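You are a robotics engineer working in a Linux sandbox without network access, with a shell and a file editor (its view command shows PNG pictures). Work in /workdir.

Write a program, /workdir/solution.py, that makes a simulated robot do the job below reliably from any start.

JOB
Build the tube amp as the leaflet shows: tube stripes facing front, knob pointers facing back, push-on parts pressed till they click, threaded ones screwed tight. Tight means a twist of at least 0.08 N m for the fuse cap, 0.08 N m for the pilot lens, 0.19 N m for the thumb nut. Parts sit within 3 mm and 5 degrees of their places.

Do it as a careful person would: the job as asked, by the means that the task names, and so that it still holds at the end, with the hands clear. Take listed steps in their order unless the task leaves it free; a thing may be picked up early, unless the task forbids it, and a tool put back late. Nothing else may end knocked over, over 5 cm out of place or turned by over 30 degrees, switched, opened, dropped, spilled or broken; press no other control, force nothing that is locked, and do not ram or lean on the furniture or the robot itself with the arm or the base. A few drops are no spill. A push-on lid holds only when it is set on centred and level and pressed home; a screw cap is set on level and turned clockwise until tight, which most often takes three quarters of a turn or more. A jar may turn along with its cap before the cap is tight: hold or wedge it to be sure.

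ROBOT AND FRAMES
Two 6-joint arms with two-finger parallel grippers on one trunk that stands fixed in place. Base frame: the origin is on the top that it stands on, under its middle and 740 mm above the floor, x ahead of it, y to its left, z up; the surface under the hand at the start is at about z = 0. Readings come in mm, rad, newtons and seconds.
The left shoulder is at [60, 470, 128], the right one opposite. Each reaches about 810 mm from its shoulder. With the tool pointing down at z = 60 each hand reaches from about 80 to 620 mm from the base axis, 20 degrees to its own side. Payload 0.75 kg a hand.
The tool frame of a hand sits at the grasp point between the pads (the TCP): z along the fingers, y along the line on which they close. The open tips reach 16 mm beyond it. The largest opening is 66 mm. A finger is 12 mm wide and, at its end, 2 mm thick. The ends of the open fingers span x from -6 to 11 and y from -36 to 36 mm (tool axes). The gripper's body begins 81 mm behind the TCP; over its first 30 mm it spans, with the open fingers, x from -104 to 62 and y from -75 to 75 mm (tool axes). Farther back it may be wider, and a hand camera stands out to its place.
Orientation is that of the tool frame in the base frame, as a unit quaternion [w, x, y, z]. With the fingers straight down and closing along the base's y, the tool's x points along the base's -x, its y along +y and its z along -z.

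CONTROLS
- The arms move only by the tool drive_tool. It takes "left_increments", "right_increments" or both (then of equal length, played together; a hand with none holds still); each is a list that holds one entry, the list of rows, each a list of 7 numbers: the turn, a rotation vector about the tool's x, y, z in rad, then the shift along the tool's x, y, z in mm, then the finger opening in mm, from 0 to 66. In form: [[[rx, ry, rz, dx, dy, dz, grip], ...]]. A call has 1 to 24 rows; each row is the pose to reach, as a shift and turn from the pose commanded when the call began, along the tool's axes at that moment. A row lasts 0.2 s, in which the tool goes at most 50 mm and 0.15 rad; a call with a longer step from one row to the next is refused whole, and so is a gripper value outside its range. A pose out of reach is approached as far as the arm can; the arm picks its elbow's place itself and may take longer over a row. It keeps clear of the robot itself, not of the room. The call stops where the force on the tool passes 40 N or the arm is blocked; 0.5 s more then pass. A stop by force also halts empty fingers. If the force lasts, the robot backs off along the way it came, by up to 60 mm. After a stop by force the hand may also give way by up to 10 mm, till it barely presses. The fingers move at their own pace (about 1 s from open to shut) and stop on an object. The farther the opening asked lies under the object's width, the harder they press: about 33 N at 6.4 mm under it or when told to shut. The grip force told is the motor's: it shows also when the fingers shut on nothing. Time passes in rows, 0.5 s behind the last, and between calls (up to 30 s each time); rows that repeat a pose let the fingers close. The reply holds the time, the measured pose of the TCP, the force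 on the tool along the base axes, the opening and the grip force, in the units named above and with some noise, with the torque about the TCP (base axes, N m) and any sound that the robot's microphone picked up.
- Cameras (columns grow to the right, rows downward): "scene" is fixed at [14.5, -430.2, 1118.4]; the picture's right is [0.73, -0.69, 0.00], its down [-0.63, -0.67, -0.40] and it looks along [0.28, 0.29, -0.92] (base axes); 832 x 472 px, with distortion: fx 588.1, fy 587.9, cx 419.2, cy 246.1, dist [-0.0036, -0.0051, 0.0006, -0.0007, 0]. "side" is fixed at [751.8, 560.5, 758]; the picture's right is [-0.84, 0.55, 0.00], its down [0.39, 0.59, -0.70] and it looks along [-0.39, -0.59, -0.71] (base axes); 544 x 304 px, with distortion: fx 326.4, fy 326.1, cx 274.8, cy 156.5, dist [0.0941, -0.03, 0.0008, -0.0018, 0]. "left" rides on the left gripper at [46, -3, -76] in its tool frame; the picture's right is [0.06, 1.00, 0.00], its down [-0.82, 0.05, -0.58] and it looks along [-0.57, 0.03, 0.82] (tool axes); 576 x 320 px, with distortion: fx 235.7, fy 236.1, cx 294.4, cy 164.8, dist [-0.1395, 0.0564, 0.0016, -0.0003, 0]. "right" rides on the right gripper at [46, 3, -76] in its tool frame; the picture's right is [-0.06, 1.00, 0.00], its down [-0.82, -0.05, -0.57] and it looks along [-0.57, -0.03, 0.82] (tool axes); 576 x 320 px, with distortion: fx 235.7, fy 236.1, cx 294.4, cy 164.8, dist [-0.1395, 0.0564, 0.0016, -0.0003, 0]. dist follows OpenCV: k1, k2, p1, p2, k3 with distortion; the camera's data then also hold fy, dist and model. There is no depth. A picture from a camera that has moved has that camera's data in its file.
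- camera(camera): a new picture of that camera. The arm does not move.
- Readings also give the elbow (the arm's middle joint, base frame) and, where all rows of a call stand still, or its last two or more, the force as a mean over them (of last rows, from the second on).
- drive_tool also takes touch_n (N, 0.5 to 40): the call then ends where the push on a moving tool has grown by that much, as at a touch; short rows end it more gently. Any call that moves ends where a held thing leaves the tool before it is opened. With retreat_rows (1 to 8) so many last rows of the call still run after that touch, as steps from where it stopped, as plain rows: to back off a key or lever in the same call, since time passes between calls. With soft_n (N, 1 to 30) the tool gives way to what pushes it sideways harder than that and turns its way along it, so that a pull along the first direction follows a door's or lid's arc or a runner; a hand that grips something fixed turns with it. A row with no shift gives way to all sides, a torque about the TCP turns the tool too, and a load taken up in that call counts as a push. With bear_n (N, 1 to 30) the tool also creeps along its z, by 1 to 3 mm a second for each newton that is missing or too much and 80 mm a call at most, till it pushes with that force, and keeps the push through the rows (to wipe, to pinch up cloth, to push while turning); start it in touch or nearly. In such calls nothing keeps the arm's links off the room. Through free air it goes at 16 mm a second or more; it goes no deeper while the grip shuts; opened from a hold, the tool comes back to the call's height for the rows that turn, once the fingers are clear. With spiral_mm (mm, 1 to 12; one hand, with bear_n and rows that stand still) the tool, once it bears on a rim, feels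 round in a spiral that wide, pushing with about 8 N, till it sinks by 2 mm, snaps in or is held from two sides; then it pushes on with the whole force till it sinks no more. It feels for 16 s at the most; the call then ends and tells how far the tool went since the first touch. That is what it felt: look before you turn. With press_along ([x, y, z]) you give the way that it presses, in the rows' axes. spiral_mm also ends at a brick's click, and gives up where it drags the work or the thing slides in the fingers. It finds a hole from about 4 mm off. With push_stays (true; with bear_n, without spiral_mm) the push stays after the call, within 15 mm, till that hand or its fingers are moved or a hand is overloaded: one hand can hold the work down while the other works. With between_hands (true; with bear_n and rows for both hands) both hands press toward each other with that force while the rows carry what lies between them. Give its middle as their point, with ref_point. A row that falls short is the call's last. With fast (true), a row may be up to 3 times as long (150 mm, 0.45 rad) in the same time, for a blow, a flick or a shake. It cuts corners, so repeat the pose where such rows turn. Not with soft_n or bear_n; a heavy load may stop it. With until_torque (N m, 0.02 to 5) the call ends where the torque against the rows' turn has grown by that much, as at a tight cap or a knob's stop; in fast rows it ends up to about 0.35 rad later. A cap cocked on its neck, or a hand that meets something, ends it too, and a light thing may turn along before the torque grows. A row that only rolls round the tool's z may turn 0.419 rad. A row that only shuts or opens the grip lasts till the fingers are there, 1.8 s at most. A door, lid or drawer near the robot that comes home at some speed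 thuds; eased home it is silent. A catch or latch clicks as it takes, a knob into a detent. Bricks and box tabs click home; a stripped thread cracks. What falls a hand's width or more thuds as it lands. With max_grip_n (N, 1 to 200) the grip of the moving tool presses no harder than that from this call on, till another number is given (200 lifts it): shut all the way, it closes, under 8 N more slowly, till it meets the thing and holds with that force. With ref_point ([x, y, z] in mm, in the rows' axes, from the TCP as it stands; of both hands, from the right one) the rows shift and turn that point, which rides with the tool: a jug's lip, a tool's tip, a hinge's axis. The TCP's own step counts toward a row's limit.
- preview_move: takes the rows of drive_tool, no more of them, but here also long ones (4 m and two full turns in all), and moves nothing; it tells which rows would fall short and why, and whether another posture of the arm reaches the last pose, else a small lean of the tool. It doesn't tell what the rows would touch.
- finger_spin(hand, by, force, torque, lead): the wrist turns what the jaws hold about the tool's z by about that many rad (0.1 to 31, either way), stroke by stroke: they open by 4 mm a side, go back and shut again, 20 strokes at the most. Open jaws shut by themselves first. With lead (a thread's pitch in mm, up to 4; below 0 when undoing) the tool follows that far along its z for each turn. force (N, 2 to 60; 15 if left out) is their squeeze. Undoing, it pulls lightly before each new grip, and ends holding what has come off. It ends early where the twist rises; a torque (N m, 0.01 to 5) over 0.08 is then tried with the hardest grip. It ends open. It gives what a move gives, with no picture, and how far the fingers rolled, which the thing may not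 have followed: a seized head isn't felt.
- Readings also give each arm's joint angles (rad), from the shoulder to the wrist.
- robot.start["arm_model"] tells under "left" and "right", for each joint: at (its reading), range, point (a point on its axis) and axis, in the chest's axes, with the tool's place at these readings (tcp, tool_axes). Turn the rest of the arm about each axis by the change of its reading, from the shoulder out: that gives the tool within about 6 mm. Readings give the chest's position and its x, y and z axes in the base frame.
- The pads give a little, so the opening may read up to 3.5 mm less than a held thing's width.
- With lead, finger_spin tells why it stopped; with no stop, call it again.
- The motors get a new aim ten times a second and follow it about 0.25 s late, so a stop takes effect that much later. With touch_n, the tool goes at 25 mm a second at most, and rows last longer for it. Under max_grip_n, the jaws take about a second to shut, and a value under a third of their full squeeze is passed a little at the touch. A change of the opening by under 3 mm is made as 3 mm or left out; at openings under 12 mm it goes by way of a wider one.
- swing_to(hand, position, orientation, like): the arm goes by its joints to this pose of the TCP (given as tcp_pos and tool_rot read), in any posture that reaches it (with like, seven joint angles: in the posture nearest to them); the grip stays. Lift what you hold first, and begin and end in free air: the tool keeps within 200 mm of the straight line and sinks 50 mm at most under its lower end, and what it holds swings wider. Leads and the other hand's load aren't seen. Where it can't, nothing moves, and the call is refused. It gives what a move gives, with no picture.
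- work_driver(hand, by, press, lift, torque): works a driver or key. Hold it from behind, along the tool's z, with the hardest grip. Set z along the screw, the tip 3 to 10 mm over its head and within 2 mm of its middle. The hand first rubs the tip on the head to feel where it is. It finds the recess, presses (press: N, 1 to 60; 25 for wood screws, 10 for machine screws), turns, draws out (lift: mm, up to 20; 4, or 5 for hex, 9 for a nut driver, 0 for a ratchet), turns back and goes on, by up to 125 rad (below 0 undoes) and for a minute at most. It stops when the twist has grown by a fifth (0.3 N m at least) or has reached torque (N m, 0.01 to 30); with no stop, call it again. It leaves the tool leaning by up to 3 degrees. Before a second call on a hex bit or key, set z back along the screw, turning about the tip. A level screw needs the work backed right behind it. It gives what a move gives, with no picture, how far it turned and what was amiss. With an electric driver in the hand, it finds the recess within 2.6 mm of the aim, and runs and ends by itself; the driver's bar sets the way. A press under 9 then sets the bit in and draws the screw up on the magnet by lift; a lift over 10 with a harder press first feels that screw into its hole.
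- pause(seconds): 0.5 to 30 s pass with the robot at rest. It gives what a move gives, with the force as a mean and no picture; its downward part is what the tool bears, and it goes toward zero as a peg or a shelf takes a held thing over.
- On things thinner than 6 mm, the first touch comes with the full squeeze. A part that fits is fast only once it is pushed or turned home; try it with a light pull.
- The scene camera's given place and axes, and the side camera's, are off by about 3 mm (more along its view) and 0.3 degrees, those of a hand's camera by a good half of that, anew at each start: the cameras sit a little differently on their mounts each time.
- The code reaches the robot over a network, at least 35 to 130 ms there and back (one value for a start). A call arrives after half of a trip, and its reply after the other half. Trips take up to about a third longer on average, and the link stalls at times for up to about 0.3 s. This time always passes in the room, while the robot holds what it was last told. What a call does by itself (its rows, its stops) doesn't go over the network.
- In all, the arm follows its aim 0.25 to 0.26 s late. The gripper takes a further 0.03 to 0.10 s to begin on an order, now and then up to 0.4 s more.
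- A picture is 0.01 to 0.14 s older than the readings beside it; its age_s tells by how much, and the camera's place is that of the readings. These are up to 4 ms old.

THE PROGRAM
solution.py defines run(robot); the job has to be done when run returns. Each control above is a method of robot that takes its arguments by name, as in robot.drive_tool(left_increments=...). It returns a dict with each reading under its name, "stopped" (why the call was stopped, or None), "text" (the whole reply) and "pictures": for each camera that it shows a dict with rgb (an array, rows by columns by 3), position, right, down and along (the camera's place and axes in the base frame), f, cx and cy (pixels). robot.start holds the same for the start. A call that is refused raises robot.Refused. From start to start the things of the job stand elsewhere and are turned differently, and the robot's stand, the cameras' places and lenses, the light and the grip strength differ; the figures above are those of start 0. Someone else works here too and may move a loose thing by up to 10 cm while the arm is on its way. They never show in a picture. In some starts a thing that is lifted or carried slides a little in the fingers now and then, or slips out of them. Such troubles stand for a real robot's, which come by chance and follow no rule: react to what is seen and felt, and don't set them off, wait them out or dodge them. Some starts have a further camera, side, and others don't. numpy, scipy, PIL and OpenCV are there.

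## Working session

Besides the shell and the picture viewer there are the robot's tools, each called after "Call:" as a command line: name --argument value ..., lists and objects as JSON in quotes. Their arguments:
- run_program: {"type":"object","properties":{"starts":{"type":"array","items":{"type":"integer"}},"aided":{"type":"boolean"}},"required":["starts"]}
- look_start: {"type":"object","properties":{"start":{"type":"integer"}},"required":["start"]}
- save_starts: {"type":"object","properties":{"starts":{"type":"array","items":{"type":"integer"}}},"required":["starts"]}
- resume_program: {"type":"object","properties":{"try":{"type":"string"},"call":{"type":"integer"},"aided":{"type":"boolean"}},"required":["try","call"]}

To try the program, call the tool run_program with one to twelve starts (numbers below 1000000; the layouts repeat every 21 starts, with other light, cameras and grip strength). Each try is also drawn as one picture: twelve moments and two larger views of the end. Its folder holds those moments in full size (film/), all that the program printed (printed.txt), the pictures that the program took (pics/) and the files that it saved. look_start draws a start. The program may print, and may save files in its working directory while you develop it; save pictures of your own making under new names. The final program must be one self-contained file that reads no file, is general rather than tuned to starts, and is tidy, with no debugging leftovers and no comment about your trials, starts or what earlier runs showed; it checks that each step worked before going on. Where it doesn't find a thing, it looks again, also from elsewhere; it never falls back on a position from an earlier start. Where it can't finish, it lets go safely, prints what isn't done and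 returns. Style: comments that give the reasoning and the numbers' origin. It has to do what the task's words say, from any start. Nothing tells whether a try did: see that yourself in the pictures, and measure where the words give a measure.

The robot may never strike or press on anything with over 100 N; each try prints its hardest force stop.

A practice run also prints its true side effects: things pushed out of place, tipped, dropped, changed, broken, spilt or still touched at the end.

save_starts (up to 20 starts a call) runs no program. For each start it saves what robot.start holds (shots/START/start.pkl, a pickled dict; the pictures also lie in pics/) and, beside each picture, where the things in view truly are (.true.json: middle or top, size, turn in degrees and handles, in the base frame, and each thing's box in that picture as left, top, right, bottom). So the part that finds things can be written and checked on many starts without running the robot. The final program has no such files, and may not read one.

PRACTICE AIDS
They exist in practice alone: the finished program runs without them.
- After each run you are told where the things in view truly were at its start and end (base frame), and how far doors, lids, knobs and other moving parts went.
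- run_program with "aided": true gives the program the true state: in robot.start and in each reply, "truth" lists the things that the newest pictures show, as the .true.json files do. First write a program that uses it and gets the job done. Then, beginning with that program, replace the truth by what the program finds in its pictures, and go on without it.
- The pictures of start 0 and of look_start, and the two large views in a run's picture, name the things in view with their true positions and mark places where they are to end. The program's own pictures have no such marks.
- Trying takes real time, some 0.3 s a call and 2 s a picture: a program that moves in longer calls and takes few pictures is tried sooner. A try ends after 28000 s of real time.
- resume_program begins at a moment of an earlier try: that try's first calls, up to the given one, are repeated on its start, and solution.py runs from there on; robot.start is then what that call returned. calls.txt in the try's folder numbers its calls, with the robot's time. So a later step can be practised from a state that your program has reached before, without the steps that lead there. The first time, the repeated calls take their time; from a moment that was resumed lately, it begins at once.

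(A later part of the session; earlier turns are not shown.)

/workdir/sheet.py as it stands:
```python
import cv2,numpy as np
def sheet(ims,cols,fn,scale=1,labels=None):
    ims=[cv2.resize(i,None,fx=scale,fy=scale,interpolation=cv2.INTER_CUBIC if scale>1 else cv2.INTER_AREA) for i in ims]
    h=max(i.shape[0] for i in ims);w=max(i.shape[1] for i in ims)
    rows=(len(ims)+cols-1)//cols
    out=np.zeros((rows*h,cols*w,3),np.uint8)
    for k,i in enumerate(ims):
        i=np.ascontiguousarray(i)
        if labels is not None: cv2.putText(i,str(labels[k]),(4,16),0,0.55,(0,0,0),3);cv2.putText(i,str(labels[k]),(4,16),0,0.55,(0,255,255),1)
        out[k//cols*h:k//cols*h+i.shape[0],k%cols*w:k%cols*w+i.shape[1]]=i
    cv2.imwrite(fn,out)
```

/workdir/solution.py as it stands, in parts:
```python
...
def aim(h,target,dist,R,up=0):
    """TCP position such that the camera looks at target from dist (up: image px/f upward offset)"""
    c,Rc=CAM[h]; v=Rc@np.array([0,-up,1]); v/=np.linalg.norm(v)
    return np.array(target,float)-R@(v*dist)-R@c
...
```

View /workdir/v/b.png

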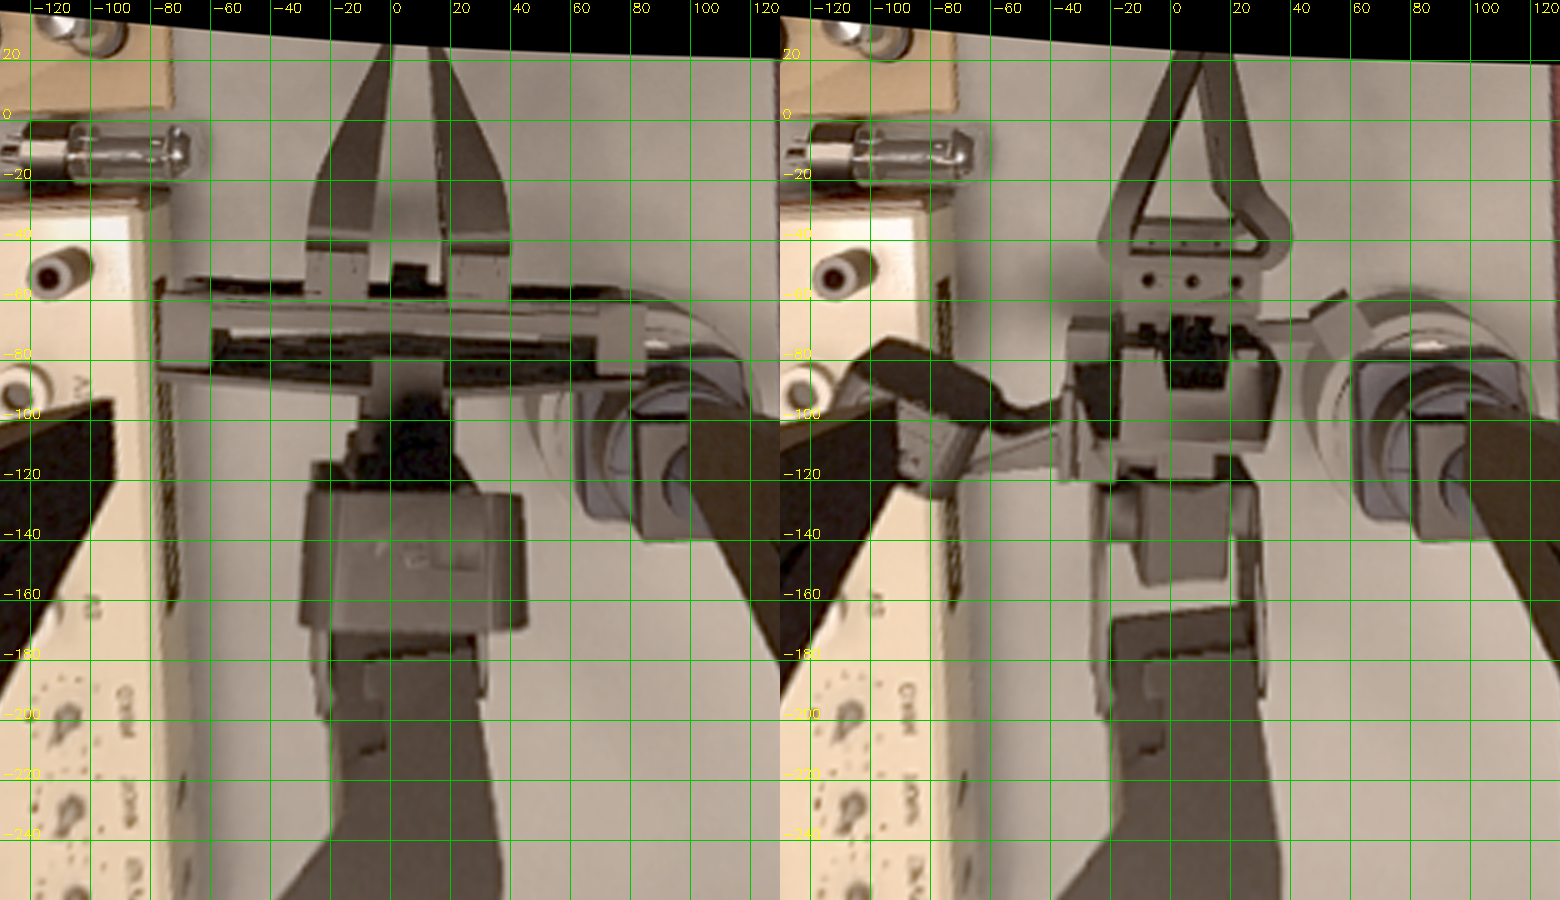

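```bash
cd /workdir; mkdir -p src
cat > src/a_geometry.py <<'EOF'
"""Builds the tube amp of the leaflet with two arms.

Units are mm, rad, N and s. A pose is a 4 x 4 matrix; "world" is the base frame as the cameras see it.
"""
import itertools
from dataclasses import dataclass, field

import cv2
import numpy as np
from scipy.spatial.transform import Rotation

# ------------------------------------------------------------------------------------------------
# Geometry
# ------------------------------------------------------------------------------------------------

X, Y, Z = np.eye(3)
rad = np.radians
norm = np.linalg.norm
inv = np.linalg.inv


class Trouble(Exception):
    """A step did not work; its caller may try it again in another way."""


def unit(v):
    return v / np.maximum(norm(v, axis=-1, keepdims=True), 1e-12)


def angle_between(a, b):
    return np.arccos(np.clip((unit(a) * unit(b)).sum(-1), -1, 1))


def wrap(angle):
    return (angle + np.pi) % (2 * np.pi) - np.pi


def pose(position=(0, 0, 0), rotation=np.eye(3)):
    """One pose, or a stack of them."""
    position = np.asarray(position, float)
    out = np.zeros(np.broadcast_shapes(position.shape[:-1], rotation.shape[:-2]) + (4, 4))
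    out[..., :3, :3], out[..., :3, 3], out[..., 3, 3] = rotation, position, 1
    return out


def shift(x=0.0, y=0.0, z=0.0):
    return pose(np.stack(np.broadcast_arrays(x, y, z), -1))


def rotation(vector):
    vector = np.asarray(vector, float)
    return Rotation.from_rotvec(vector.reshape(-1, 3)).as_matrix().reshape(vector.shape[:-1] + (3, 3))


def rotation_vector(matrix):
    return Rotation.from_matrix(matrix.reshape(-1, 3, 3)).as_rotvec().reshape(matrix.shape[:-2] + (3,))


def turn(axis, angle):
    return pose(rotation=rotation(np.multiply.outer(angle, axis)))


def apply(frame, points):
    return np.asarray(points, float) @ np.swapaxes(frame[..., :3, :3], -1, -2) + frame[..., None, :3, 3]


def place_of(frame):
    return frame[..., :3, 3]


def axis_of(frame):
    return frame[..., :3, 2]


def yaw_of(frame):
    return np.arctan2(frame[..., 1, 0], frame[..., 0, 0])


def nudged(frame, twist):
    """The frame turned about its own origin and shifted, by (turn, shift) along the outer axes."""
    twist = np.asarray(twist, float)
    return pose(place_of(frame) + twist[..., 3:], rotation(twist[..., :3]) @ frame[..., :3, :3])


def twist_between(start, end):
    """The (turn, shift) for which nudged(start, ...) is end."""
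    turned = rotation_vector(end[..., :3, :3] @ np.swapaxes(start[..., :3, :3], -1, -2))
    return np.concatenate([turned, place_of(end) - place_of(start)], -1)


def aligned(frame, direction):
    """The frame with its z turned onto the direction by the shortest way."""
    about = np.cross(axis_of(frame), direction)
    return nudged(frame, np.r_[unit(about) * angle_between(axis_of(frame), direction), 0, 0, 0])


def skew(v):
    return np.array([[0, -v[2], v[1]], [v[2], 0, -v[0]], [-v[1], v[0], 0]])


def carried(offset):
    """Maps a twist at one point of a rigid body to the twist at a point that far from it."""
    out = np.eye(6)
    out[3:, :3] = -skew(offset)
    return out


def spread(degrees, mm):
    """A twist's covariance from the standard deviations of its turn and shift."""
    return np.diag(np.r_[rad(np.broadcast_to(degrees, 3)), np.broadcast_to(mm, 3)] ** 2)


@dataclass(eq=False)
class Solid:
    """A box, or a cylinder along its z, centred on its frame."""
    frame: np.ndarray
    half: np.ndarray
    round: bool = False

    def moved(self, frame):
        return Solid(frame @ self.frame, self.half, self.round)

    def local(self, points):
        return (points - place_of(self.frame)) @ self.frame[:3, :3]

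    def distance(self, points):
        """Signed distance of the points from the surface."""
        p = np.abs(self.local(points))
        if self.round:
            over = np.stack([np.hypot(p[..., 0], p[..., 1]), p[..., 2]], -1) - self.half[1:]
        else:
            over = p - self.half
        return norm(np.maximum(over, 0), axis=-1) + np.minimum(over.max(-1), 0)

    def hides(self, points, eye, grow=0.0):
        """Whether the line of sight from the eye passes through the solid before it reaches each point."""
        start, half = self.local(eye), self.half + grow
        ray = self.local(points) - start + 1e-9
        ends = np.stack([(-half - start) / ray, (half - start) / ray])
        enter, leave = ends.min(0).max(-1), ends.max(0).min(-1)
        if self.round:
            a, b = (ray[..., :2] ** 2).sum(-1), ray[..., :2] @ start[:2]
            root = np.sqrt(np.maximum(b * b - a * (start[:2] @ start[:2] - half[0] ** 2), 0))
            enter, leave = np.maximum(enter, (-b - root) / a), np.minimum(leave, (-b + root) / a)
        return (enter < leave) & (leave > 0) & ((1 - enter) * norm(ray, axis=-1) > 1.5 + 3 * max(grow, 0))


def box(xs, ys, zs):
    spans = np.array([xs, ys, zs], float)
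    return Solid(pose(spans.mean(1)), np.abs(spans[:, 1] - spans[:, 0]) / 2)


def cylinder(x, y, zs, radius):
    return Solid(shift(x, y, np.mean(zs)), np.array([radius, radius, abs(zs[1] - zs[0]) / 2]), True)


def clearance(solids, centres, radii):
    """The least gap between the solids and each set of spheres (centres: ... x n x 3)."""
    flat = centres.reshape(-1, 3)
    low, high = flat.min(0) - np.max(radii) - 25, flat.max(0) + np.max(radii) + 25
    gap = np.full(centres.shape[:-2], 25.0)  # larger gaps all count the same
    for solid in solids:
        reach = np.abs(solid.frame[:3, :3]) @ solid.half
        if np.all(place_of(solid.frame) + reach > low) and np.all(place_of(solid.frame) - reach < high):
            gap = np.minimum(gap, (solid.distance(centres) - radii).min(-1))
    return gap

EOF
cat > src/b_body.py <<'EOF'

# ------------------------------------------------------------------------------------------------
# The arms' and hands' shape
# ------------------------------------------------------------------------------------------------

# Link lengths as in robot.start["arm_model"], taken at zero angles: the upper arm has a crank.
UPPER_ARM, CRANK, FOREARM, WRIST_TO_TCP = np.hypot(59.55, 300), np.arctan2(59.55, 300), 300.0, 199.8
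JOINT_AXES = (Z, Y, Y, Z, Y, Z)
JOINT_LINKS = ((0, 0, 0), (0, 0, 0), (59.55, 0, 300), (0, 0, 200), (0, 0, 100), (0, 0, WRIST_TO_TCP))
# Inside the true ranges by about 0.12 rad, and away from the stretched elbow and the straight wrist.
JOINT_LOW = np.array([-2.0, -1.2, 0.45, -2.9, 0.22, -2.92])
JOINT_HIGH = np.array([2.0, 1.10, 2.9, 2.9, 2.08, 2.92])
HAND_DOWN = turn(Y, np.pi)
FULL_OPENING = 66.0
TIP = 16.0  # the finger tips reach this far beyond the TCP

# A finger's sections from tip to root, measured in pictures of one hand taken by the other:
# z, x from, x to, and the inner and outer face counted from the tip's inner face.
FINGER = np.array([[16, -4, 8, 0, 2], [0, -8, 13, 1, 8], [-14, -12, 17, 2.5, 14], [-34, -20, 22, 4, 22],
                   [-55, -29, 32, 6, 27], [-78, -24, 26, 6, 27]], float)


def joint_frames(shoulder, joints):
    """The frame after each joint; the last one is the tool's."""
    frames, frame = [], pose(shoulder)
    for i, (axis, link) in enumerate(zip(JOINT_AXES, JOINT_LINKS)):
        frame = frame @ pose(link) @ turn(axis, joints[..., i])
        frames.append(frame)
    return frames


def jacobian(shoulder, joints):
    """The tool's twist for a small turn of each joint."""
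    frames = joint_frames(shoulder, joints)
    axes = np.array([frame[:3, :3] @ axis for frame, axis in zip(frames, JOINT_AXES)])
    levers = place_of(frames[-1]) - np.array([place_of(frame) for frame in frames])
    return np.hstack([axes, np.cross(axes, levers)]).T


def solve_joints(shoulder, tool):
    """Joint angles for the tool's poses with the elbow up and the wrist bent down; nan where out of reach."""
    x, y, z = np.moveaxis(place_of(tool) - WRIST_TO_TCP * axis_of(tool) - shoulder, -1, 0)
    out, far = np.hypot(x, y), np.sqrt(x * x + y * y + z * z)
    with np.errstate(invalid="ignore"):
        lift = np.arctan2(out, z) - CRANK - np.arccos((UPPER_ARM ** 2 + far ** 2 - FOREARM ** 2) / (2 * UPPER_ARM * far))
        elbow = np.pi + CRANK - np.arccos((UPPER_ARM ** 2 + FOREARM ** 2 - far ** 2) / (2 * UPPER_ARM * FOREARM))
    waist = np.arctan2(y, x)
    m = turn(Y, -np.nan_to_num(lift + elbow)) @ turn(Z, -waist) @ tool
    return np.stack([waist, lift, elbow, np.arctan2(m[..., 1, 2], m[..., 0, 2]),
                     np.arccos(np.clip(m[..., 2, 2], -1, 1)), np.arctan2(m[..., 2, 1], -m[..., 2, 0])], -1)


def joint_slack(joints):
    """How far the tightest joint is inside its working range; below zero if it is outside."""
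    return np.nan_to_num(np.minimum(joints - JOINT_LOW, JOINT_HIGH - joints).min(-1), nan=-1.0)


def finger_spheres():
    """One finger, filled with spheres: rows of x, y from the inner face, z and radius."""
    rows = []
    for z in (15, 12, 8, 3, -3, -11, -21, -33, -47, -64):
        x0, x1, inner, outer = (np.interp(z, FINGER[::-1, 0], FINGER[::-1, i]) for i in range(1, 5))
        radius = (outer - inner) / 2
        count = int(np.clip(np.ceil((x1 - x0) / (2 * radius)), 3, 4))
        rows += [(x, inner + radius, z, radius) for x in np.linspace(x0 + radius, x1 - radius, count)]
    return np.array(rows)


FINGER_SPHERES = finger_spheres()
# Rail, hand camera, camera bracket opposite it and wrist, within the task's bounds of the gripper's body.
BODY_SPHERES = np.array([(x, y, -95, 19) for x in (-22, 11) for y in np.linspace(-60, 60, 7)]
                        + [(32, 0, -86, 12), (49, 0, -85, 15), (-50, 0, -116, 18), (-66, 0, -116, 20)]
                        + [(x, y, z, 17) for x, z in ((-88, -102), (-80, -124)) for y in (-9, 9)]
                        + [(0, 0, z, 37) for z in (-125, -150, -175, -200)], float)


def hand_spheres(opening):
    """The hand as spheres in tool axes: rows of x, y, z and radius."""
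    finger = FINGER_SPHERES + [0, opening / 2, 0, 0]
    return np.vstack([finger, finger * [1, -1, 1, 1], BODY_SPHERES])


def arm_spheres(shoulder, joints):
    """Centres and radii of spheres that cover the forearm and the upper arm."""
    frames = joint_frames(shoulder, joints)
    root, elbow, wrist = (place_of(frames[i])[..., None, :] for i in (1, 2, 4))
    along = np.linspace(0, 1, 8)[:, None]
    return np.concatenate([root + along * (elbow - root), elbow + along * (wrist - elbow)], -2), np.full(16, 42.0)

EOF
cat > src/c_view.py <<'EOF'

# ------------------------------------------------------------------------------------------------
# Pictures, and fitting the edges of a model to them
# ------------------------------------------------------------------------------------------------

def ring(x, y, z, radius, polarity=0, count=28):
    """Edge points of a level circle. An edge point is a row of position, tangent and polarity:
    +1 where the picture gets lighter outward, -1 where darker, 0 where that depends on the light."""
    a = np.linspace(0, 2 * np.pi, count, endpoint=False)
    c, s, zero = np.cos(a), np.sin(a), np.zeros(count)
    return np.c_[x + radius * c, y + radius * s, z + zero, -s, c, zero, polarity + zero]


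def line(start, end, polarity=0, count=25):
    """Edge points of a straight line; "outward" is to its right, seen from above."""
    tangent = unit(np.subtract(end, start, dtype=float))
    return np.c_[np.linspace(start, end, count), np.tile(tangent, (count, 1)), np.full(count, polarity)]


def moved_edges(frame, edges):
    return np.c_[apply(frame, edges[:, :3]), edges[:, 3:6] @ frame[:3, :3].T, edges[:, 6]]


def camera_pose(picture):
    axes = np.array([picture["right"], picture["down"], picture["along"]], float).T
    return pose(picture["position"], rotation(rotation_vector(axes)))


class View:
    """A picture with its lens and the camera's pose in the world."""

    def __init__(self, picture):
        self.frame = camera_pose(picture)
        self.rgb = np.asarray(picture["rgb"], np.float32)
        self.height, self.width = self.rgb.shape[:2]
        self.focal = np.array([picture["f"], picture.get("fy", picture["f"])], float)
        self.centre = np.array([picture["cx"], picture["cy"]], float)
        self.dist = np.array(picture.get("dist", np.zeros(5)), float)
        self.blocked = np.zeros(self.rgb.shape[:2], bool)
        # In logarithms an edge is as strong in the shade as in the light; the 25 keeps the grain of black down.
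        self.log = cv2.GaussianBlur(np.log(self.rgb + 25), (0, 0), 0.7)
        self.grey = self.log.mean(2)

    @property
    def eye(self):
        return place_of(self.frame)

    def pixels(self, local):
        """Pixels of points given in the camera's axes; far outside the picture if they can't be seen."""
        depth = np.maximum(local[..., 2], 1e-3)
        x, y = local[..., 0] / depth, local[..., 1] / depth
        k1, k2, p1, p2, k3 = self.dist
        r2 = np.minimum(x * x + y * y, 4.0)  # the lens polynomial holds only within the picture
        gain = 1 + r2 * (k1 + r2 * (k2 + r2 * k3))
        bent = np.stack([x * gain + 2 * p1 * x * y + p2 * (r2 + 2 * x * x),
                         y * gain + 2 * p2 * x * y + p1 * (r2 + 2 * y * y)], -1)
        return np.clip(bent * self.focal + self.centre, -5000, 5000)

    def project(self, points, frame=None):
        frame = self.frame if frame is None else frame
        return self.pixels((points - frame[..., None, :3, 3]) @ frame[..., :3, :3])

    def lookup(self, image, uv):
        """The image's values at the nearest pixels."""
        return image[np.clip(np.rint(uv[..., 1]), 0, self.height - 1).astype(int),
                     np.clip(np.rint(uv[..., 0]), 0, self.width - 1).astype(int)]

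    def shows(self, uv):
        """Whether these pixels are in the picture and not covered by the hand's own fingers."""
        inside = (uv > 2).all(-1) & (uv[..., 0] < self.width - 3) & (uv[..., 1] < self.height - 3)
        return inside & ~self.lookup(self.blocked, uv)

    def sees(self, points, solids=(), grow=0.0):
        seen = self.shows(self.project(points))
        for solid in solids:
            seen[seen] = ~solid.hides(points[seen], self.eye, grow)
        return seen

    def block_fingers(self, tool_in_camera, opening):
        """Masks the fingers, with three pixels to spare for the camera's mounting error."""
        mask = np.zeros(self.blocked.shape, np.uint8)
        for side in (-1, 1):
            rings = np.array([[(x, side * (opening / 2 + y), z) for x in (x0, x1) for y in (inner, outer)]
                              for z, x0, x1, inner, outer in FINGER])
            steps = np.linspace(rings[:-1], rings[1:], 5, axis=1).reshape(-1, 4, 3)
            for corners in np.concatenate([steps[:-1], steps[1:]], 1):
                local = apply(tool_in_camera, corners)
                if local[:, 2].min() > 5:
                    cv2.fillConvexPoly(mask, cv2.convexHull(np.rint(self.pixels(local)).astype(np.int32)), 1)
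        self.blocked = cv2.dilate(mask, np.ones((7, 7), np.uint8)) > 0

    def normals(self, edges, frame=None):
        """Pixels of the edge points and the picture's directions across the edges."""
        uv = self.project(edges[..., :3], frame)
        along = unit(self.project(edges[..., :3] + 0.2 * edges[..., 3:6], frame) - uv)
        return uv, np.stack([-along[..., 1], along[..., 0]], -1)

    def slopes(self, blur):
        """The direction of the strongest change of colour at each pixel, at full length only for clear edges."""
        smooth = cv2.GaussianBlur(self.log, (0, 0), blur)
        both = np.stack([cv2.Sobel(smooth, -1, 1, 0), cv2.Sobel(smooth, -1, 0, 1)], -1) / 8
        channel = (both ** 2).sum(-1).argmax(-1)
        best = np.take_along_axis(both, channel[..., None, None], 2)[:, :, 0]
        best /= norm(best, axis=-1, keepdims=True) + 0.02
        best[self.blocked] = best[[0, -1]] = best[:, [0, -1]] = 0
        return best

    def agreement(self, slopes, uv, across, polarity):
        """About 1 for an edge point on a picture's edge of its direction, about 0 anywhere else."""
        slope = self.lookup(slopes, uv)
        crossing = (slope * across).sum(-1)
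        return np.where(polarity == 0, 2 * np.abs(crossing) - 1.27 * norm(slope, axis=-1), crossing * polarity)

    def find_edges(self, edges, reach):
        """Seeks each edge point across its edge, preferring near ones. Gives which were found, where, and the normals."""
        uv, across = self.normals(edges)
        steps = np.arange(-reach - 1, reach + 1.01, 0.5)
        grid = (uv[:, None] + steps[:, None] * across[:, None]).astype(np.float32)
        profile = cv2.remap(self.log, grid[..., 0], grid[..., 1], cv2.INTER_CUBIC, borderMode=cv2.BORDER_REPLICATE)
        change = profile[:, 2:] - profile[:, :-2]
        strength = norm(change, axis=2) * (change.sum(2) * edges[:, 6:7] >= 0)
        before, here, after, steps = strength[:, :-2], strength[:, 1:-1], strength[:, 2:], steps[2:-2]
        score = np.where((here > before) & (here >= after), np.minimum(here, 0.25), 0) * np.exp(-0.85 * (steps / reach) ** 2)
        best = np.arange(len(edges)), score.argmax(1)
        fraction = 0.25 * (before[best] - after[best]) / np.minimum(before[best] - 2 * here[best] + after[best], -1e-6)
        found = score[best] > 0.035
        return found, (uv + (steps[best[1]] + fraction)[:, None] * across)[found], across[found]

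    def find_dots(self, points, reach):
        """Seeks small dark dots. Gives which were found, and where."""
        darkness = cv2.GaussianBlur(self.grey, (0, 0), 2.2) - cv2.GaussianBlur(self.grey, (0, 0), 0.6)
        steps = np.arange(-reach, reach + 0.01, 0.25)
        offsets = np.stack(np.meshgrid(steps, steps), -1).reshape(-1, 2)
        grid = (self.project(points)[:, None] + offsets).astype(np.float32)
        values = cv2.remap(darkness, grid[..., 0], grid[..., 1], cv2.INTER_CUBIC)
        best = values.argmax(1)
        found = (np.abs(offsets[best]).max(1) < reach) & (values.max(1) > 0.025)
        return found, grid[np.arange(len(points)), best][found]


def robust_step(residuals, size, prior_offset, prior_weight, scale, noise=1.0):
    """One Gauss-Newton step for `size` unknowns with a prior, in which far-off residuals count little.
    residuals(step) gives pixels for a stack of steps. Returns the step and the information in the residuals."""
    table = residuals(np.vstack([np.zeros(size), 1e-4 * np.eye(size)]))
    slope = (table[0] - table[1:]).T / 1e-4
    weight = 1 / (1 + (table[0] / scale) ** 2) / noise ** 2
    information = slope.T @ (slope * weight[:, None])
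    return np.linalg.solve(information + prior_weight,
                           slope.T @ (weight * table[0]) - prior_weight @ prior_offset), information

EOF
cat > src/d_chassis.py <<'EOF'

# ------------------------------------------------------------------------------------------------
# The chassis, which is the yardstick for all cameras
# ------------------------------------------------------------------------------------------------

# Its frame lies on the table under the middle octal socket; x runs to the right and y to the back.
# The sizes come from a bundle adjustment of hand-camera pictures, scaled to the 368 mm overall length.
PLATE = 50.0
FUSE_AT, LENS_AT = (-155.0, -82.2), (157.2, -82.2)
KNOBS_AT = [(x, -72.1) for x in (34.0, 73.0, 112.0)]
SMALL_AT = [(x, -60.1) for x in (-104.0, -58.0, -12.0)]
CLAMPS_AT = [(x, 73.9) for x in (-29.0, 29.0)]
OCTALS_AT = [(x, 0.0) for x in (-58.0, 0.0, 58.0)]
POSTS_AT = [(x, 0.0) for x in (-103.0, 103.0)]
FUSE_TOP, LENS_TOP, SHAFT_TOP = PLATE + 23.2, PLATE + 9.4, PLATE + 17.0
SMALL_TOP, CLAMP_TOP, OCTAL_TOP = PLATE + 7.9, PLATE + 12.1, PLATE + 14.3
POST_TOP, STUD_TOP = 158.0, 180.0

CHASSIS_EDGES = np.vstack(
    [ring(*at, OCTAL_TOP, 17.9, 0, 40) for at in OCTALS_AT]
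    + [ring(*at, SMALL_TOP, 12.05, -1) for at in SMALL_AT] + [ring(*at, SMALL_TOP, 6.25, 1, 20) for at in SMALL_AT]
    + [ring(*at, CLAMP_TOP, 15.7, 1, 36) for at in CLAMPS_AT]
    + [ring(*FUSE_AT, FUSE_TOP, 8.85, 0, 20), ring(*LENS_AT, LENS_TOP, 10, 0, 20), ring(*LENS_AT, LENS_TOP, 7.4, 0, 20),
       line((-179.3, 105, PLATE - 3), (-179.3, -105, PLATE - 3), -1), line((179.3, -105, PLATE - 3), (179.3, 105, PLATE - 3), -1),
       line((170, 109.1, PLATE - 3), (-170, 109.1, PLATE - 3), -1, 40), line((-170, -110, PLATE - 3), (170, -110, PLATE - 3), -1, 40)])
# Printed dots round the knob shafts, and the octal sockets' pin holes but for the two beside the keyway.
CHASSIS_DOTS = np.array(
    [(x + 16.2 * np.sin(a), y + 16.2 * np.cos(a), PLATE) for x, y in KNOBS_AT for a in rad(np.arange(-135, 136, 27))]
    + [(x + 9 * np.cos(a), y + 9 * np.sin(a), OCTAL_TOP) for x, y in OCTALS_AT for a in rad(np.arange(-22.5, 203, 45))])
CHASSIS_BODY = box((-184, 184), (-110, 110), (0, PLATE))
CHASSIS_FITTINGS = (
    [box((side * 92, side * 172), (65, 99), (PLATE, 116)) for side in (-1, 1)]
    + [box((side * 102, side * 162), (50, 112), (PLATE, 108)) for side in (-1, 1)]
    + [cylinder(*at, (PLATE, POST_TOP), 7) for at in POSTS_AT] + [cylinder(*at, (POST_TOP, STUD_TOP), 3) for at in POSTS_AT]
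    + [cylinder(*at, (PLATE, OCTAL_TOP), 18) for at in OCTALS_AT] + [cylinder(*at, (PLATE, SMALL_TOP), 12) for at in SMALL_AT]
    + [cylinder(*at, (PLATE, CLAMP_TOP), 18) for at in CLAMPS_AT] + [cylinder(*at, (PLATE, SHAFT_TOP), 3) for at in KNOBS_AT]
    + [cylinder(*FUSE_AT, (PLATE, FUSE_TOP), 9), cylinder(*LENS_AT, (PLATE, LENS_TOP), 10)])


def find_chassis(view):
    """Searches the whole table in a fixed camera's picture. Gives the chassis's frame and how well it fits."""
    edges = CHASSIS_EDGES[::3]

    def best_of(xs, ys, yaws, slopes):
        x, y = (grid.ravel() for grid in np.meshgrid(xs, ys))
        results = []
        for yaw in yaws:
            turned = moved_edges(turn(Z, yaw), edges)
            uv, across = view.normals(turned, shift(-x, -y) @ view.frame)
            score = view.agreement(slopes, uv, across, edges[:, 6]).mean(-1)
            results.append((score.max(), x[score.argmax()], y[score.argmax()], yaw))
        return sorted(results, reverse=True)

    # The orange sockets lie in a row through the origin, so only orange spots are tried for it.
    coarse, fine, near = view.slopes(2.0), view.slopes(1.0), np.arange(-8, 8.1, 2)
    rough = best_of(np.arange(160, 500, 8), np.arange(-220, 130, 8), rad(np.arange(0, 360, 4)), coarse)
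    score, x, y, yaw = max(best_of(x + near, y + near, yaw + rad(np.arange(-3, 3.1)), fine)[0] for _, x, y, yaw in rough[:6])
    return shift(x, y) @ turn(Z, yaw), score


def track(view, edges, dots, covariance, solids):
    """Moves the view's camera till the fixed edges and dots meet the picture's, from a prior of that covariance.
    Gives the information that the picture holds on the camera's twist, or None if it does not fit."""
    prior, weight = view.frame, inv(covariance)
    edges = edges[view.sees(edges[:, :3], solids)]
    dots = dots[view.sees(dots, solids) & (norm(dots - view.eye, axis=1) < 1.25 * view.focal[0])]  # farther ones are under 2 px
    if len(edges) < 40:
        return None

    # The less is known, the more poses are drawn from the prior; each is also slid across the picture.
    draws = np.random.default_rng(0).multivariate_normal(np.zeros(6), covariance, 300)
    blur = np.median(np.std(view.project(edges[:, :3], nudged(prior, draws[:30])), axis=0).max(-1))
    guesses = nudged(prior, np.vstack([np.zeros(6), draws[:int(np.clip(blur ** 2, 0, 300))]]))
    reach = int(np.clip(2 * blur, 4, 12)) // 2 * 2
    slides = np.mgrid[-reach:reach + 1:2, -reach:reach + 1:2].reshape(2, -1).T
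    slopes, some, starts = view.slopes(1.3), edges[::1 + len(edges) // 200], []
    for guess, uv, across in zip(guesses, *view.normals(some, guesses)):
        score = view.agreement(slopes, uv + slides[:, None], across, some[:, 6]).mean(-1)
        starts.append((score.max(), guess, uv + slides[score.argmax()]))

    results = []
    for _, view.frame, wanted in sorted(starts, key=lambda start: -start[0])[:5]:
        step, _ = robust_step(lambda d: (wanted - view.project(some[:, :3], nudged(view.frame, d))).reshape(len(d), -1),
                              6, np.zeros(6), weight, 1e3)
        view.frame = nudged(view.frame, step)
        for reach in (5, 4, 3, 2, 2):
            on_edge, edge_uv, across = view.find_edges(edges, reach)
            on_dot, dot_uv = view.find_dots(dots, min(reach, 3)) if len(dots) else ([], np.zeros((0, 2)))

            def residuals(d):
                frames = nudged(view.frame, d)
                return np.hstack([((edge_uv - view.project(edges[on_edge, :3], frames)) * across).sum(-1),
                                  1.5 * (dot_uv - view.project(dots[on_dot], frames)).reshape(len(d), -1)])
            for _ in range(3):
                step, information = robust_step(residuals, 6, twist_between(prior, view.frame), weight, 0.3 * reach)
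                view.frame = nudged(view.frame, step)
        results.append(((np.abs(residuals(np.zeros((1, 6)))) < 0.7).sum(), view.frame, information))
    hits, view.frame, information = max(results, key=lambda result: result[0])
    view.fit = hits / (len(edges) + 2 * len(dots)), hits
    if hits < 40 or view.fit[0] < 0.5:  # right fits hit 60 to 90 percent of the points, wrong ones under 40
        view.frame = prior
        return None
    return information

EOF
cat > build.py <<'EOF'
import sys,glob,re
def core():
    return ''.join(open(f).read() for f in sorted(glob.glob('/workdir/src/*.py')))
if __name__=='__main__':
    s=core()
    open('/workdir/core.py','w').write(s)
    for extra in sys.argv[1:]: s+='\n'+open(extra).read()
    open('/workdir/solution.py','w').write(s.rstrip()+'\n')
    compile(s,'solution.py','exec'); print(len(s.splitlines()),'lines')
EOF
cat > dv.py <<'EOF'
# offline drawing helpers
from core import *
import pickle,time,glob
from sheet import sheet
np.set_printoptions(precision=2,suppress=True,linewidth=170)
def canvas(v,k=2,g=.7): return cv2.resize((255*(v.rgb[...,::-1]/255)**g).astype(np.uint8),None,fx=k,fy=k,interpolation=cv2.INTER_CUBIC)
def mark(im,v,P,c=(0,255,0),k=2,r=1):
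    for u in v.project(np.atleast_2d(P)[:,:3]):
        if r: cv2.circle(im,tuple(((u+.5)*k-.5).round().astype(int)),r,c,-1)
        else:
            x,y=((u+.5)*k-.5).round().astype(int)
            if 0<=y<im.shape[0] and 0<=x<im.shape[1]: im[y,x]=c
def wire(s):
    h=s.half
    if s.round: P=np.vstack([ring(0,0,z,h[0],0,40)[:,:3] for z in(-h[2],h[2])])
    else:
        P=[]
        for a in range(3):
            for sg in itertools.product((-1,1),repeat=2):
                t=np.linspace(-1,1,int(h[a]/1.5)+2);P.append(np.insert(np.tile(sg,(len(t),1)).astype(float),a,t,1)*h)
        P=np.vstack(P)
    return apply(s.frame,P)
def crop(im,v,P,half,k=2):
    u=(v.project(np.atleast_2d(P))[0]*k).astype(int);h=int(half*k)
    return np.pad(im,((h,h),(h,h),(0,0)))[max(u[1],0):max(u[1],0)+2*h,max(u[0],0):max(u[0],0)+2*h]
def readpose(l,h):
    q=l[h+'_tool_rot'];return pose(l[h+'_tcp_pos'],Rotation.from_quat([*q[1:],q[0]]).as_matrix())
EOF
python3 build.py; cat > t1.py <<'EOF'
from dv import *
L=pickle.load(open('runs/005_start2/log.pkl','rb'))
v=View(L[28][2]['pictures']['scene']);t=time.time();C,s=find_chassis(v);print(place_of(C),np.degrees(yaw_of(C)),s,time.time()-t)
C=shift(326,-75)@turn(Z,rad(-90));E=moved_edges(C,CHASSIS_EDGES);D=apply(C,CHASSIS_DOTS);S=[s.moved(C) for s in CHASSIS_FITTINGS]
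ims=[];M={'left':[],'right':[]}
for i,(tag,c,r,l) in enumerate(L):
    if tag!='chassis':continue
    v=View(r['pictures'][c]);T=readpose(l,c);M[c].append(inv(T)@v.frame);v.block_fingers(inv(v.frame)@T,l[c+'_width'])
    A=carried(v.eye-place_of(T));f0=v.frame;t=time.time()
    I=track(v,E,D,A@spread(3,6)@A.T,S)
    print(i,np.round(v.fit,2),round(time.time()-t,1),end='; ')
    if i in(6,11,12,14,30,33):
        im=canvas(v)
        for s in S: mark(im,v,wire(s),r=0)
        cs,_=cv2.findContours(cv2.resize(v.blocked.astype(np.uint8),None,fx=2,fy=2),cv2.RETR_LIST,cv2.CHAIN_APPROX_NONE);cv2.drawContours(im,cs,-1,(0,0,255),1)
        ims.append(im[:520,200:1000])
sheet(ims,2,'v/a.png')
for c in M: print(np.mean(M[c],0).round(4).tolist())
EOF
python3 t1.py
```

```text
510 lines
[326. -66.   0.] -89.99999999999994 0.5147662918612487 4.145503044128418
6 [  0.81 366.  ] 0.3; 7 [  0.91 374.  ] 0.3; 8 [  0.86 480.  ] 0.2; 9 [  0.89 315.  ] 0.2; 10 [  0.84 269.  ] 0.2; 11 [  0.91 341.  ] 0.2; 12 [  0.86 305.  ] 0.2; 13 [  0.9 448. ] 0.2; 14 [  0.84 385.  ] 0.2; 15 [  0.91 436.  ] 0.2; 16 [  0.9 292. ] 0.2; 17 [  0.84 295.  ] 0.2; 18 [  0.85 275.  ] 0.2; 19 [  0.9 333. ] 0.2; 20 [  0.88 313.  ] 0.2; 21 [  0.84 365.  ] 0.3; 22 [  0.93 388.  ] 0.3; 23 [  0.85 478.  ] 0.2; 24 [  0.82 256.  ] 0.2; 25 [  0.84 338.  ] 0.2; 26 [  0.9 255. ] 0.2; 27 [  0.9 344. ] 0.2; 30 [  0.88 311.  ] 0.2; 31 [  0.85 269.  ] 0.2; 32 [  0.88 356.  ] 0.2; 33 [  0.83 354.  ] 0.2; 34 [  0.83 355.  ] 0.2; [[0.0594, -0.8163, -0.5745, 46.0511], [0.9982, 0.0487, 0.0341, -2.4975], [0.0002, -0.5755, 0.8178, -75.7227], [0.0, 0.0, 0.0, 1.0]]
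[[-0.0601, -0.8168, -0.5738, 46.3842], [0.9982, -0.0488, -0.0351, 2.3271], [0.0006, -0.5748, 0.8183, -76.0995], [0.0, 0.0, 0.0, 1.0]]
```

View /workdir/v/a.png

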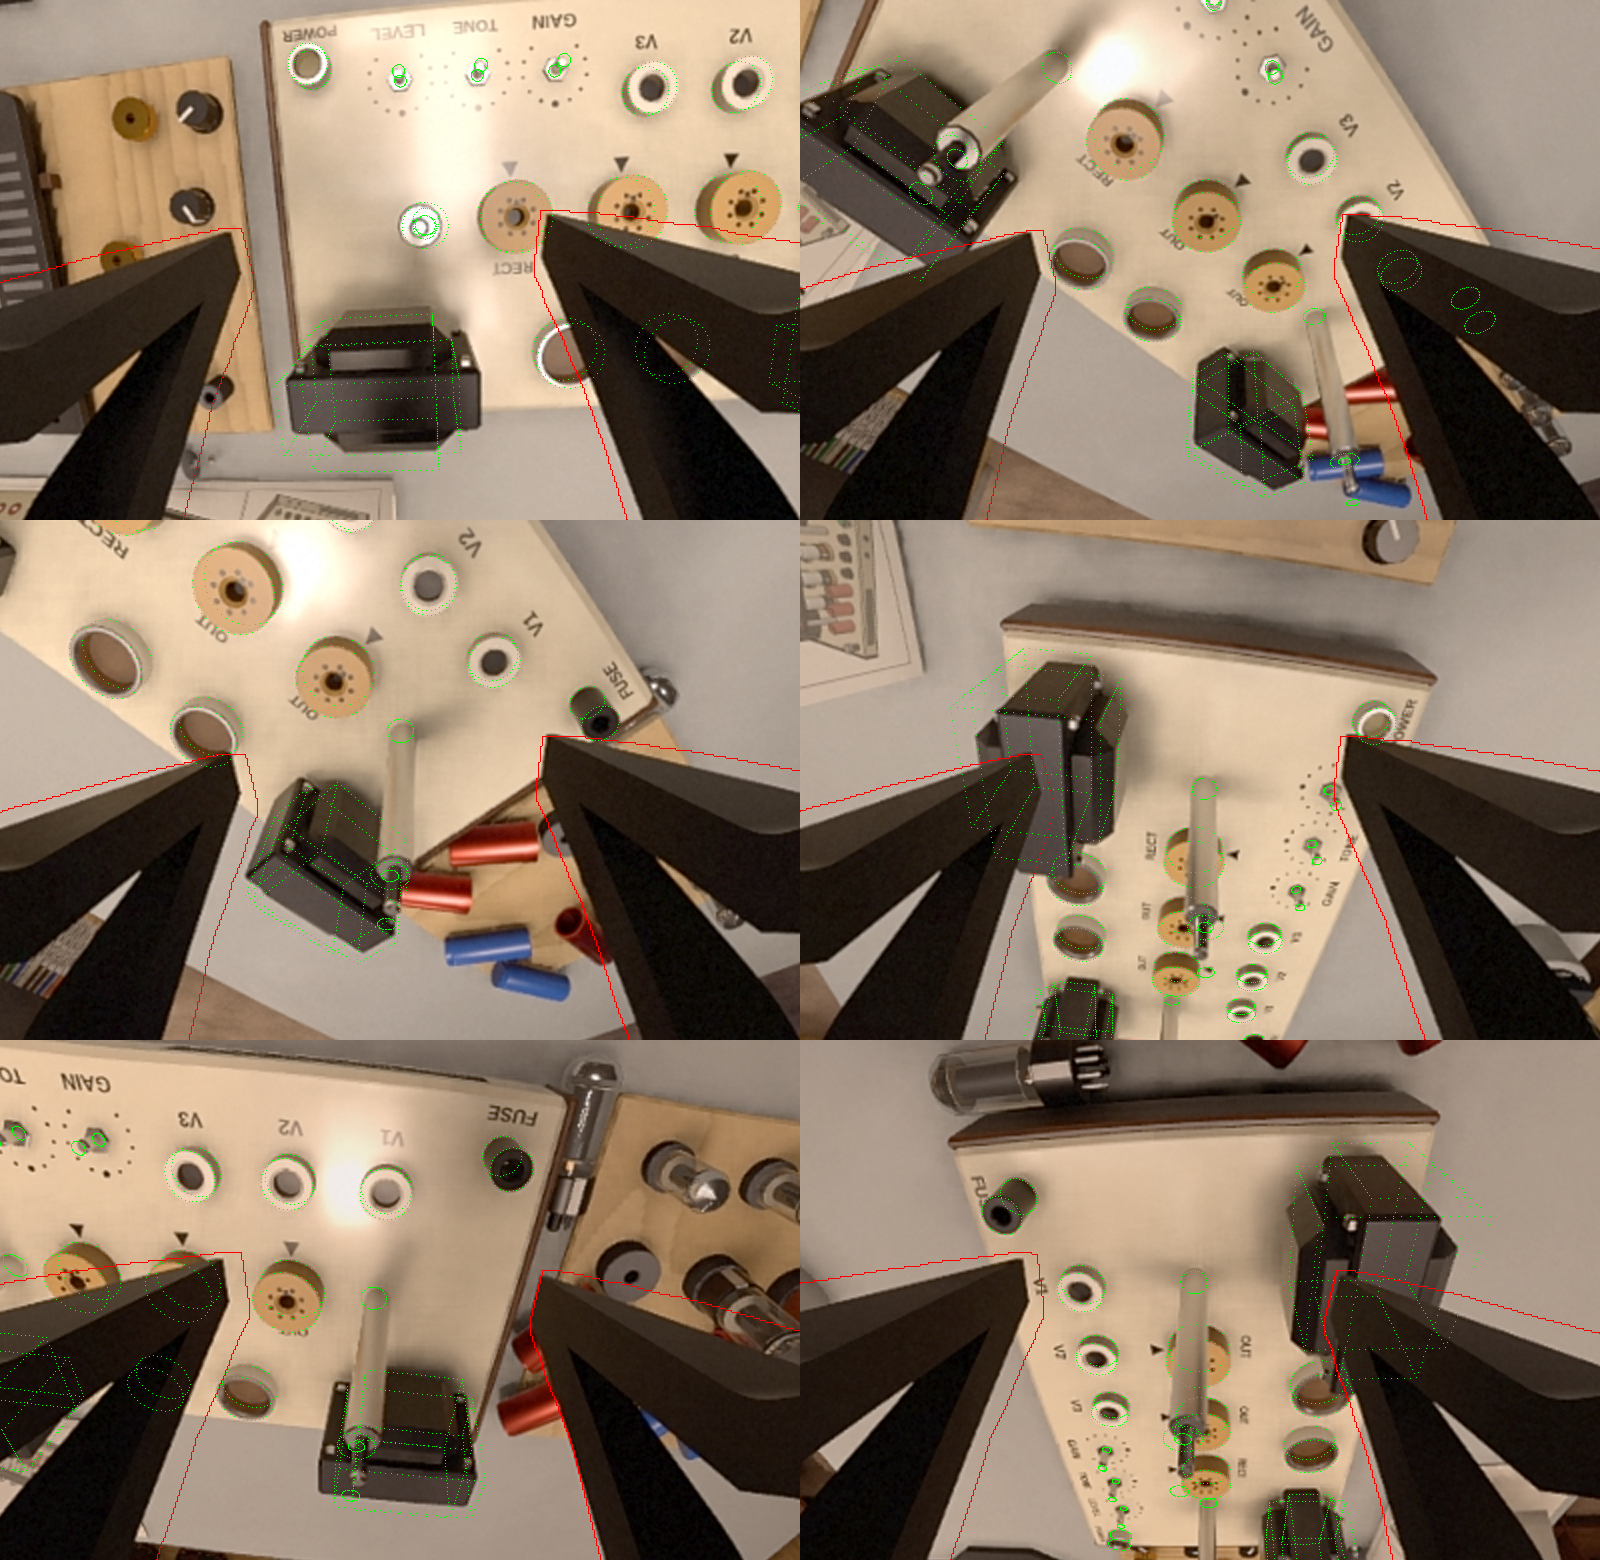

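```bash
cd /workdir; cat > t2.py <<'EOF'
from dv import *
L=pickle.load(open('runs/005_start2/log.pkl','rb'))
C=shift(326,-75)@turn(Z,rad(-90));E=moved_edges(C,CHASSIS_EDGES);D=apply(C,CHASSIS_DOTS);S=[s.moved(C) for s in CHASSIS_FITTINGS]
V=[]
for i,(tag,c,r,l) in enumerate(L):
    if tag!='chassis':continue
    v=View(r['pictures'][c]);T=readpose(l,c);v.block_fingers(inv(v.frame)@T,l[c+'_width'])
    A=carried(v.eye-place_of(T));track(v,E,D,A@spread(3,6)@A.T,S);v.frame=inv(C)@v.frame;v.sl=v.slopes(.4);V.append(v)
def score(E,occ=()):
    t=[]
    for v in V:
        e=E[v.sees(E[:,:3],occ)]
        if len(e): t+=list(v.agreement(v.sl,*v.normals(e),e[:,6]))
    return np.mean(t)
def best(name,f,*grids,occ=()):
    r=sorted(((score(f(*g),occ),g) for g in itertools.product(*grids)),reverse=True)
    print(name,[(round(s,2),tuple(np.round(g,1).tolist())) for s,g in r[:3]])
ar=np.arange
best('post',lambda x,z,r:np.vstack([ring(s*x,0,50+z,r) for s in(-1,1)]),ar(102,104.1,.5),ar(102,112,1),ar(6,8.1,.5))
best('stud',lambda x,z,r:np.vstack([ring(s*x,0,50+z,r) for s in(-1,1)]),ar(102,104.1,.5),ar(120,131,1),ar(1.5,3.6,.5))
best('shaft',lambda z,r:np.vstack([ring(*a,50+z,r) for a in KNOBS_AT]),ar(10,22,.5),ar(2,3.6,.25))
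best('fusehole',lambda z,r:ring(*FUSE_AT,50+z,r),ar(22,25,.5),ar(2.5,6,.25))
best('octhole',lambda z,r:np.vstack([ring(*a,50+z,r,1) for a in OCTALS_AT]),ar(10,15,.5),ar(3.5,7,.25))
best('clampout',lambda z,r:np.vstack([ring(*a,50+z,r) for a in CLAMPS_AT]),ar(11,14,.5),ar(16.5,20,.25))
best('clampfloor',lambda z,r:np.vstack([ring(*a,50+z,r) for a in CLAMPS_AT]),ar(-4,6,.5),ar(13,16,.25))
rect=lambda x0,x1,y0,y1,z:np.vstack([line((s*x0,y0,z),(s*x1,y0,z)) for s in(-1,1)]+[line((s*x0,y1,z),(s*x1,y1,z)) for s in(-1,1)]+[line((s*x,y0,z),(s*x,y1,z),0,12) for s in(-1,1) for x in(x0,x1)])
best('xfmr',lambda cx,hx,cy,hy,z:rect(cx-hx,cx+hx,cy-hy,cy+hy,50+z)[::2],[129,130,131,132],[37,38,39,40],[78,80,82],[12,14,16],[60,62,64,66,68])
best('cheek',lambda x,z:np.vstack([line((s*x,-100,50+z),(s*x,100,50+z)) for s in(-1,1)]),[184],ar(-60,-40,1),occ=[box((-183,183),(-109,109),(10,48))])
EOF
time python3 t2.py
```

```text
post [(np.float64(0.28), (104.0, 104.0, 6.5)), (np.float64(0.28), (104.0, 103.0, 7.0)), (np.float64(0.26), (104.0, 103.0, 6.5))]
stud [(np.float64(0.28), (104.0, 123.0, 3.5)), (np.float64(0.27), (104.0, 122.0, 3.5)), (np.float64(0.26), (104.0, 124.0, 2.0))]
shaft [(np.float64(0.39), (14.0, 2.0)), (np.float64(0.38), (13.5, 2.0)), (np.float64(0.37), (13.0, 2.0))]
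fusehole [(np.float64(0.61), (23.0, 4.8)), (np.float64(0.6), (23.0, 5.0)), (np.float64(0.6), (23.0, 4.5))]
octhole [(np.float64(0.89), (13.0, 4.8)), (np.float64(0.89), (13.0, 5.0)), (np.float64(0.89), (13.5, 5.0))]
clampout [(np.float64(0.63), (13.0, 16.5)), (np.float64(0.63), (12.5, 16.5)), (np.float64(0.62), (13.5, 16.5))]
clampfloor [(np.float64(0.48), (5.5, 15.8)), (np.float64(0.48), (5.5, 15.5)), (np.float64(0.47), (5.5, 15.2))]
xfmr [(np.float64(0.41), (129, 40, 78, 12, 62)), (np.float64(0.4), (129, 40, 78, 14, 62)), (np.float64(0.4), (129, 40, 80, 16, 62))]
cheek [(np.float64(0.48), (184, -55)), (np.float64(0.48), (184, -54)), (np.float64(0.48), (184, -53))]
real	0m13.427s
user	0m13.388s
sys	0m0.240s
```

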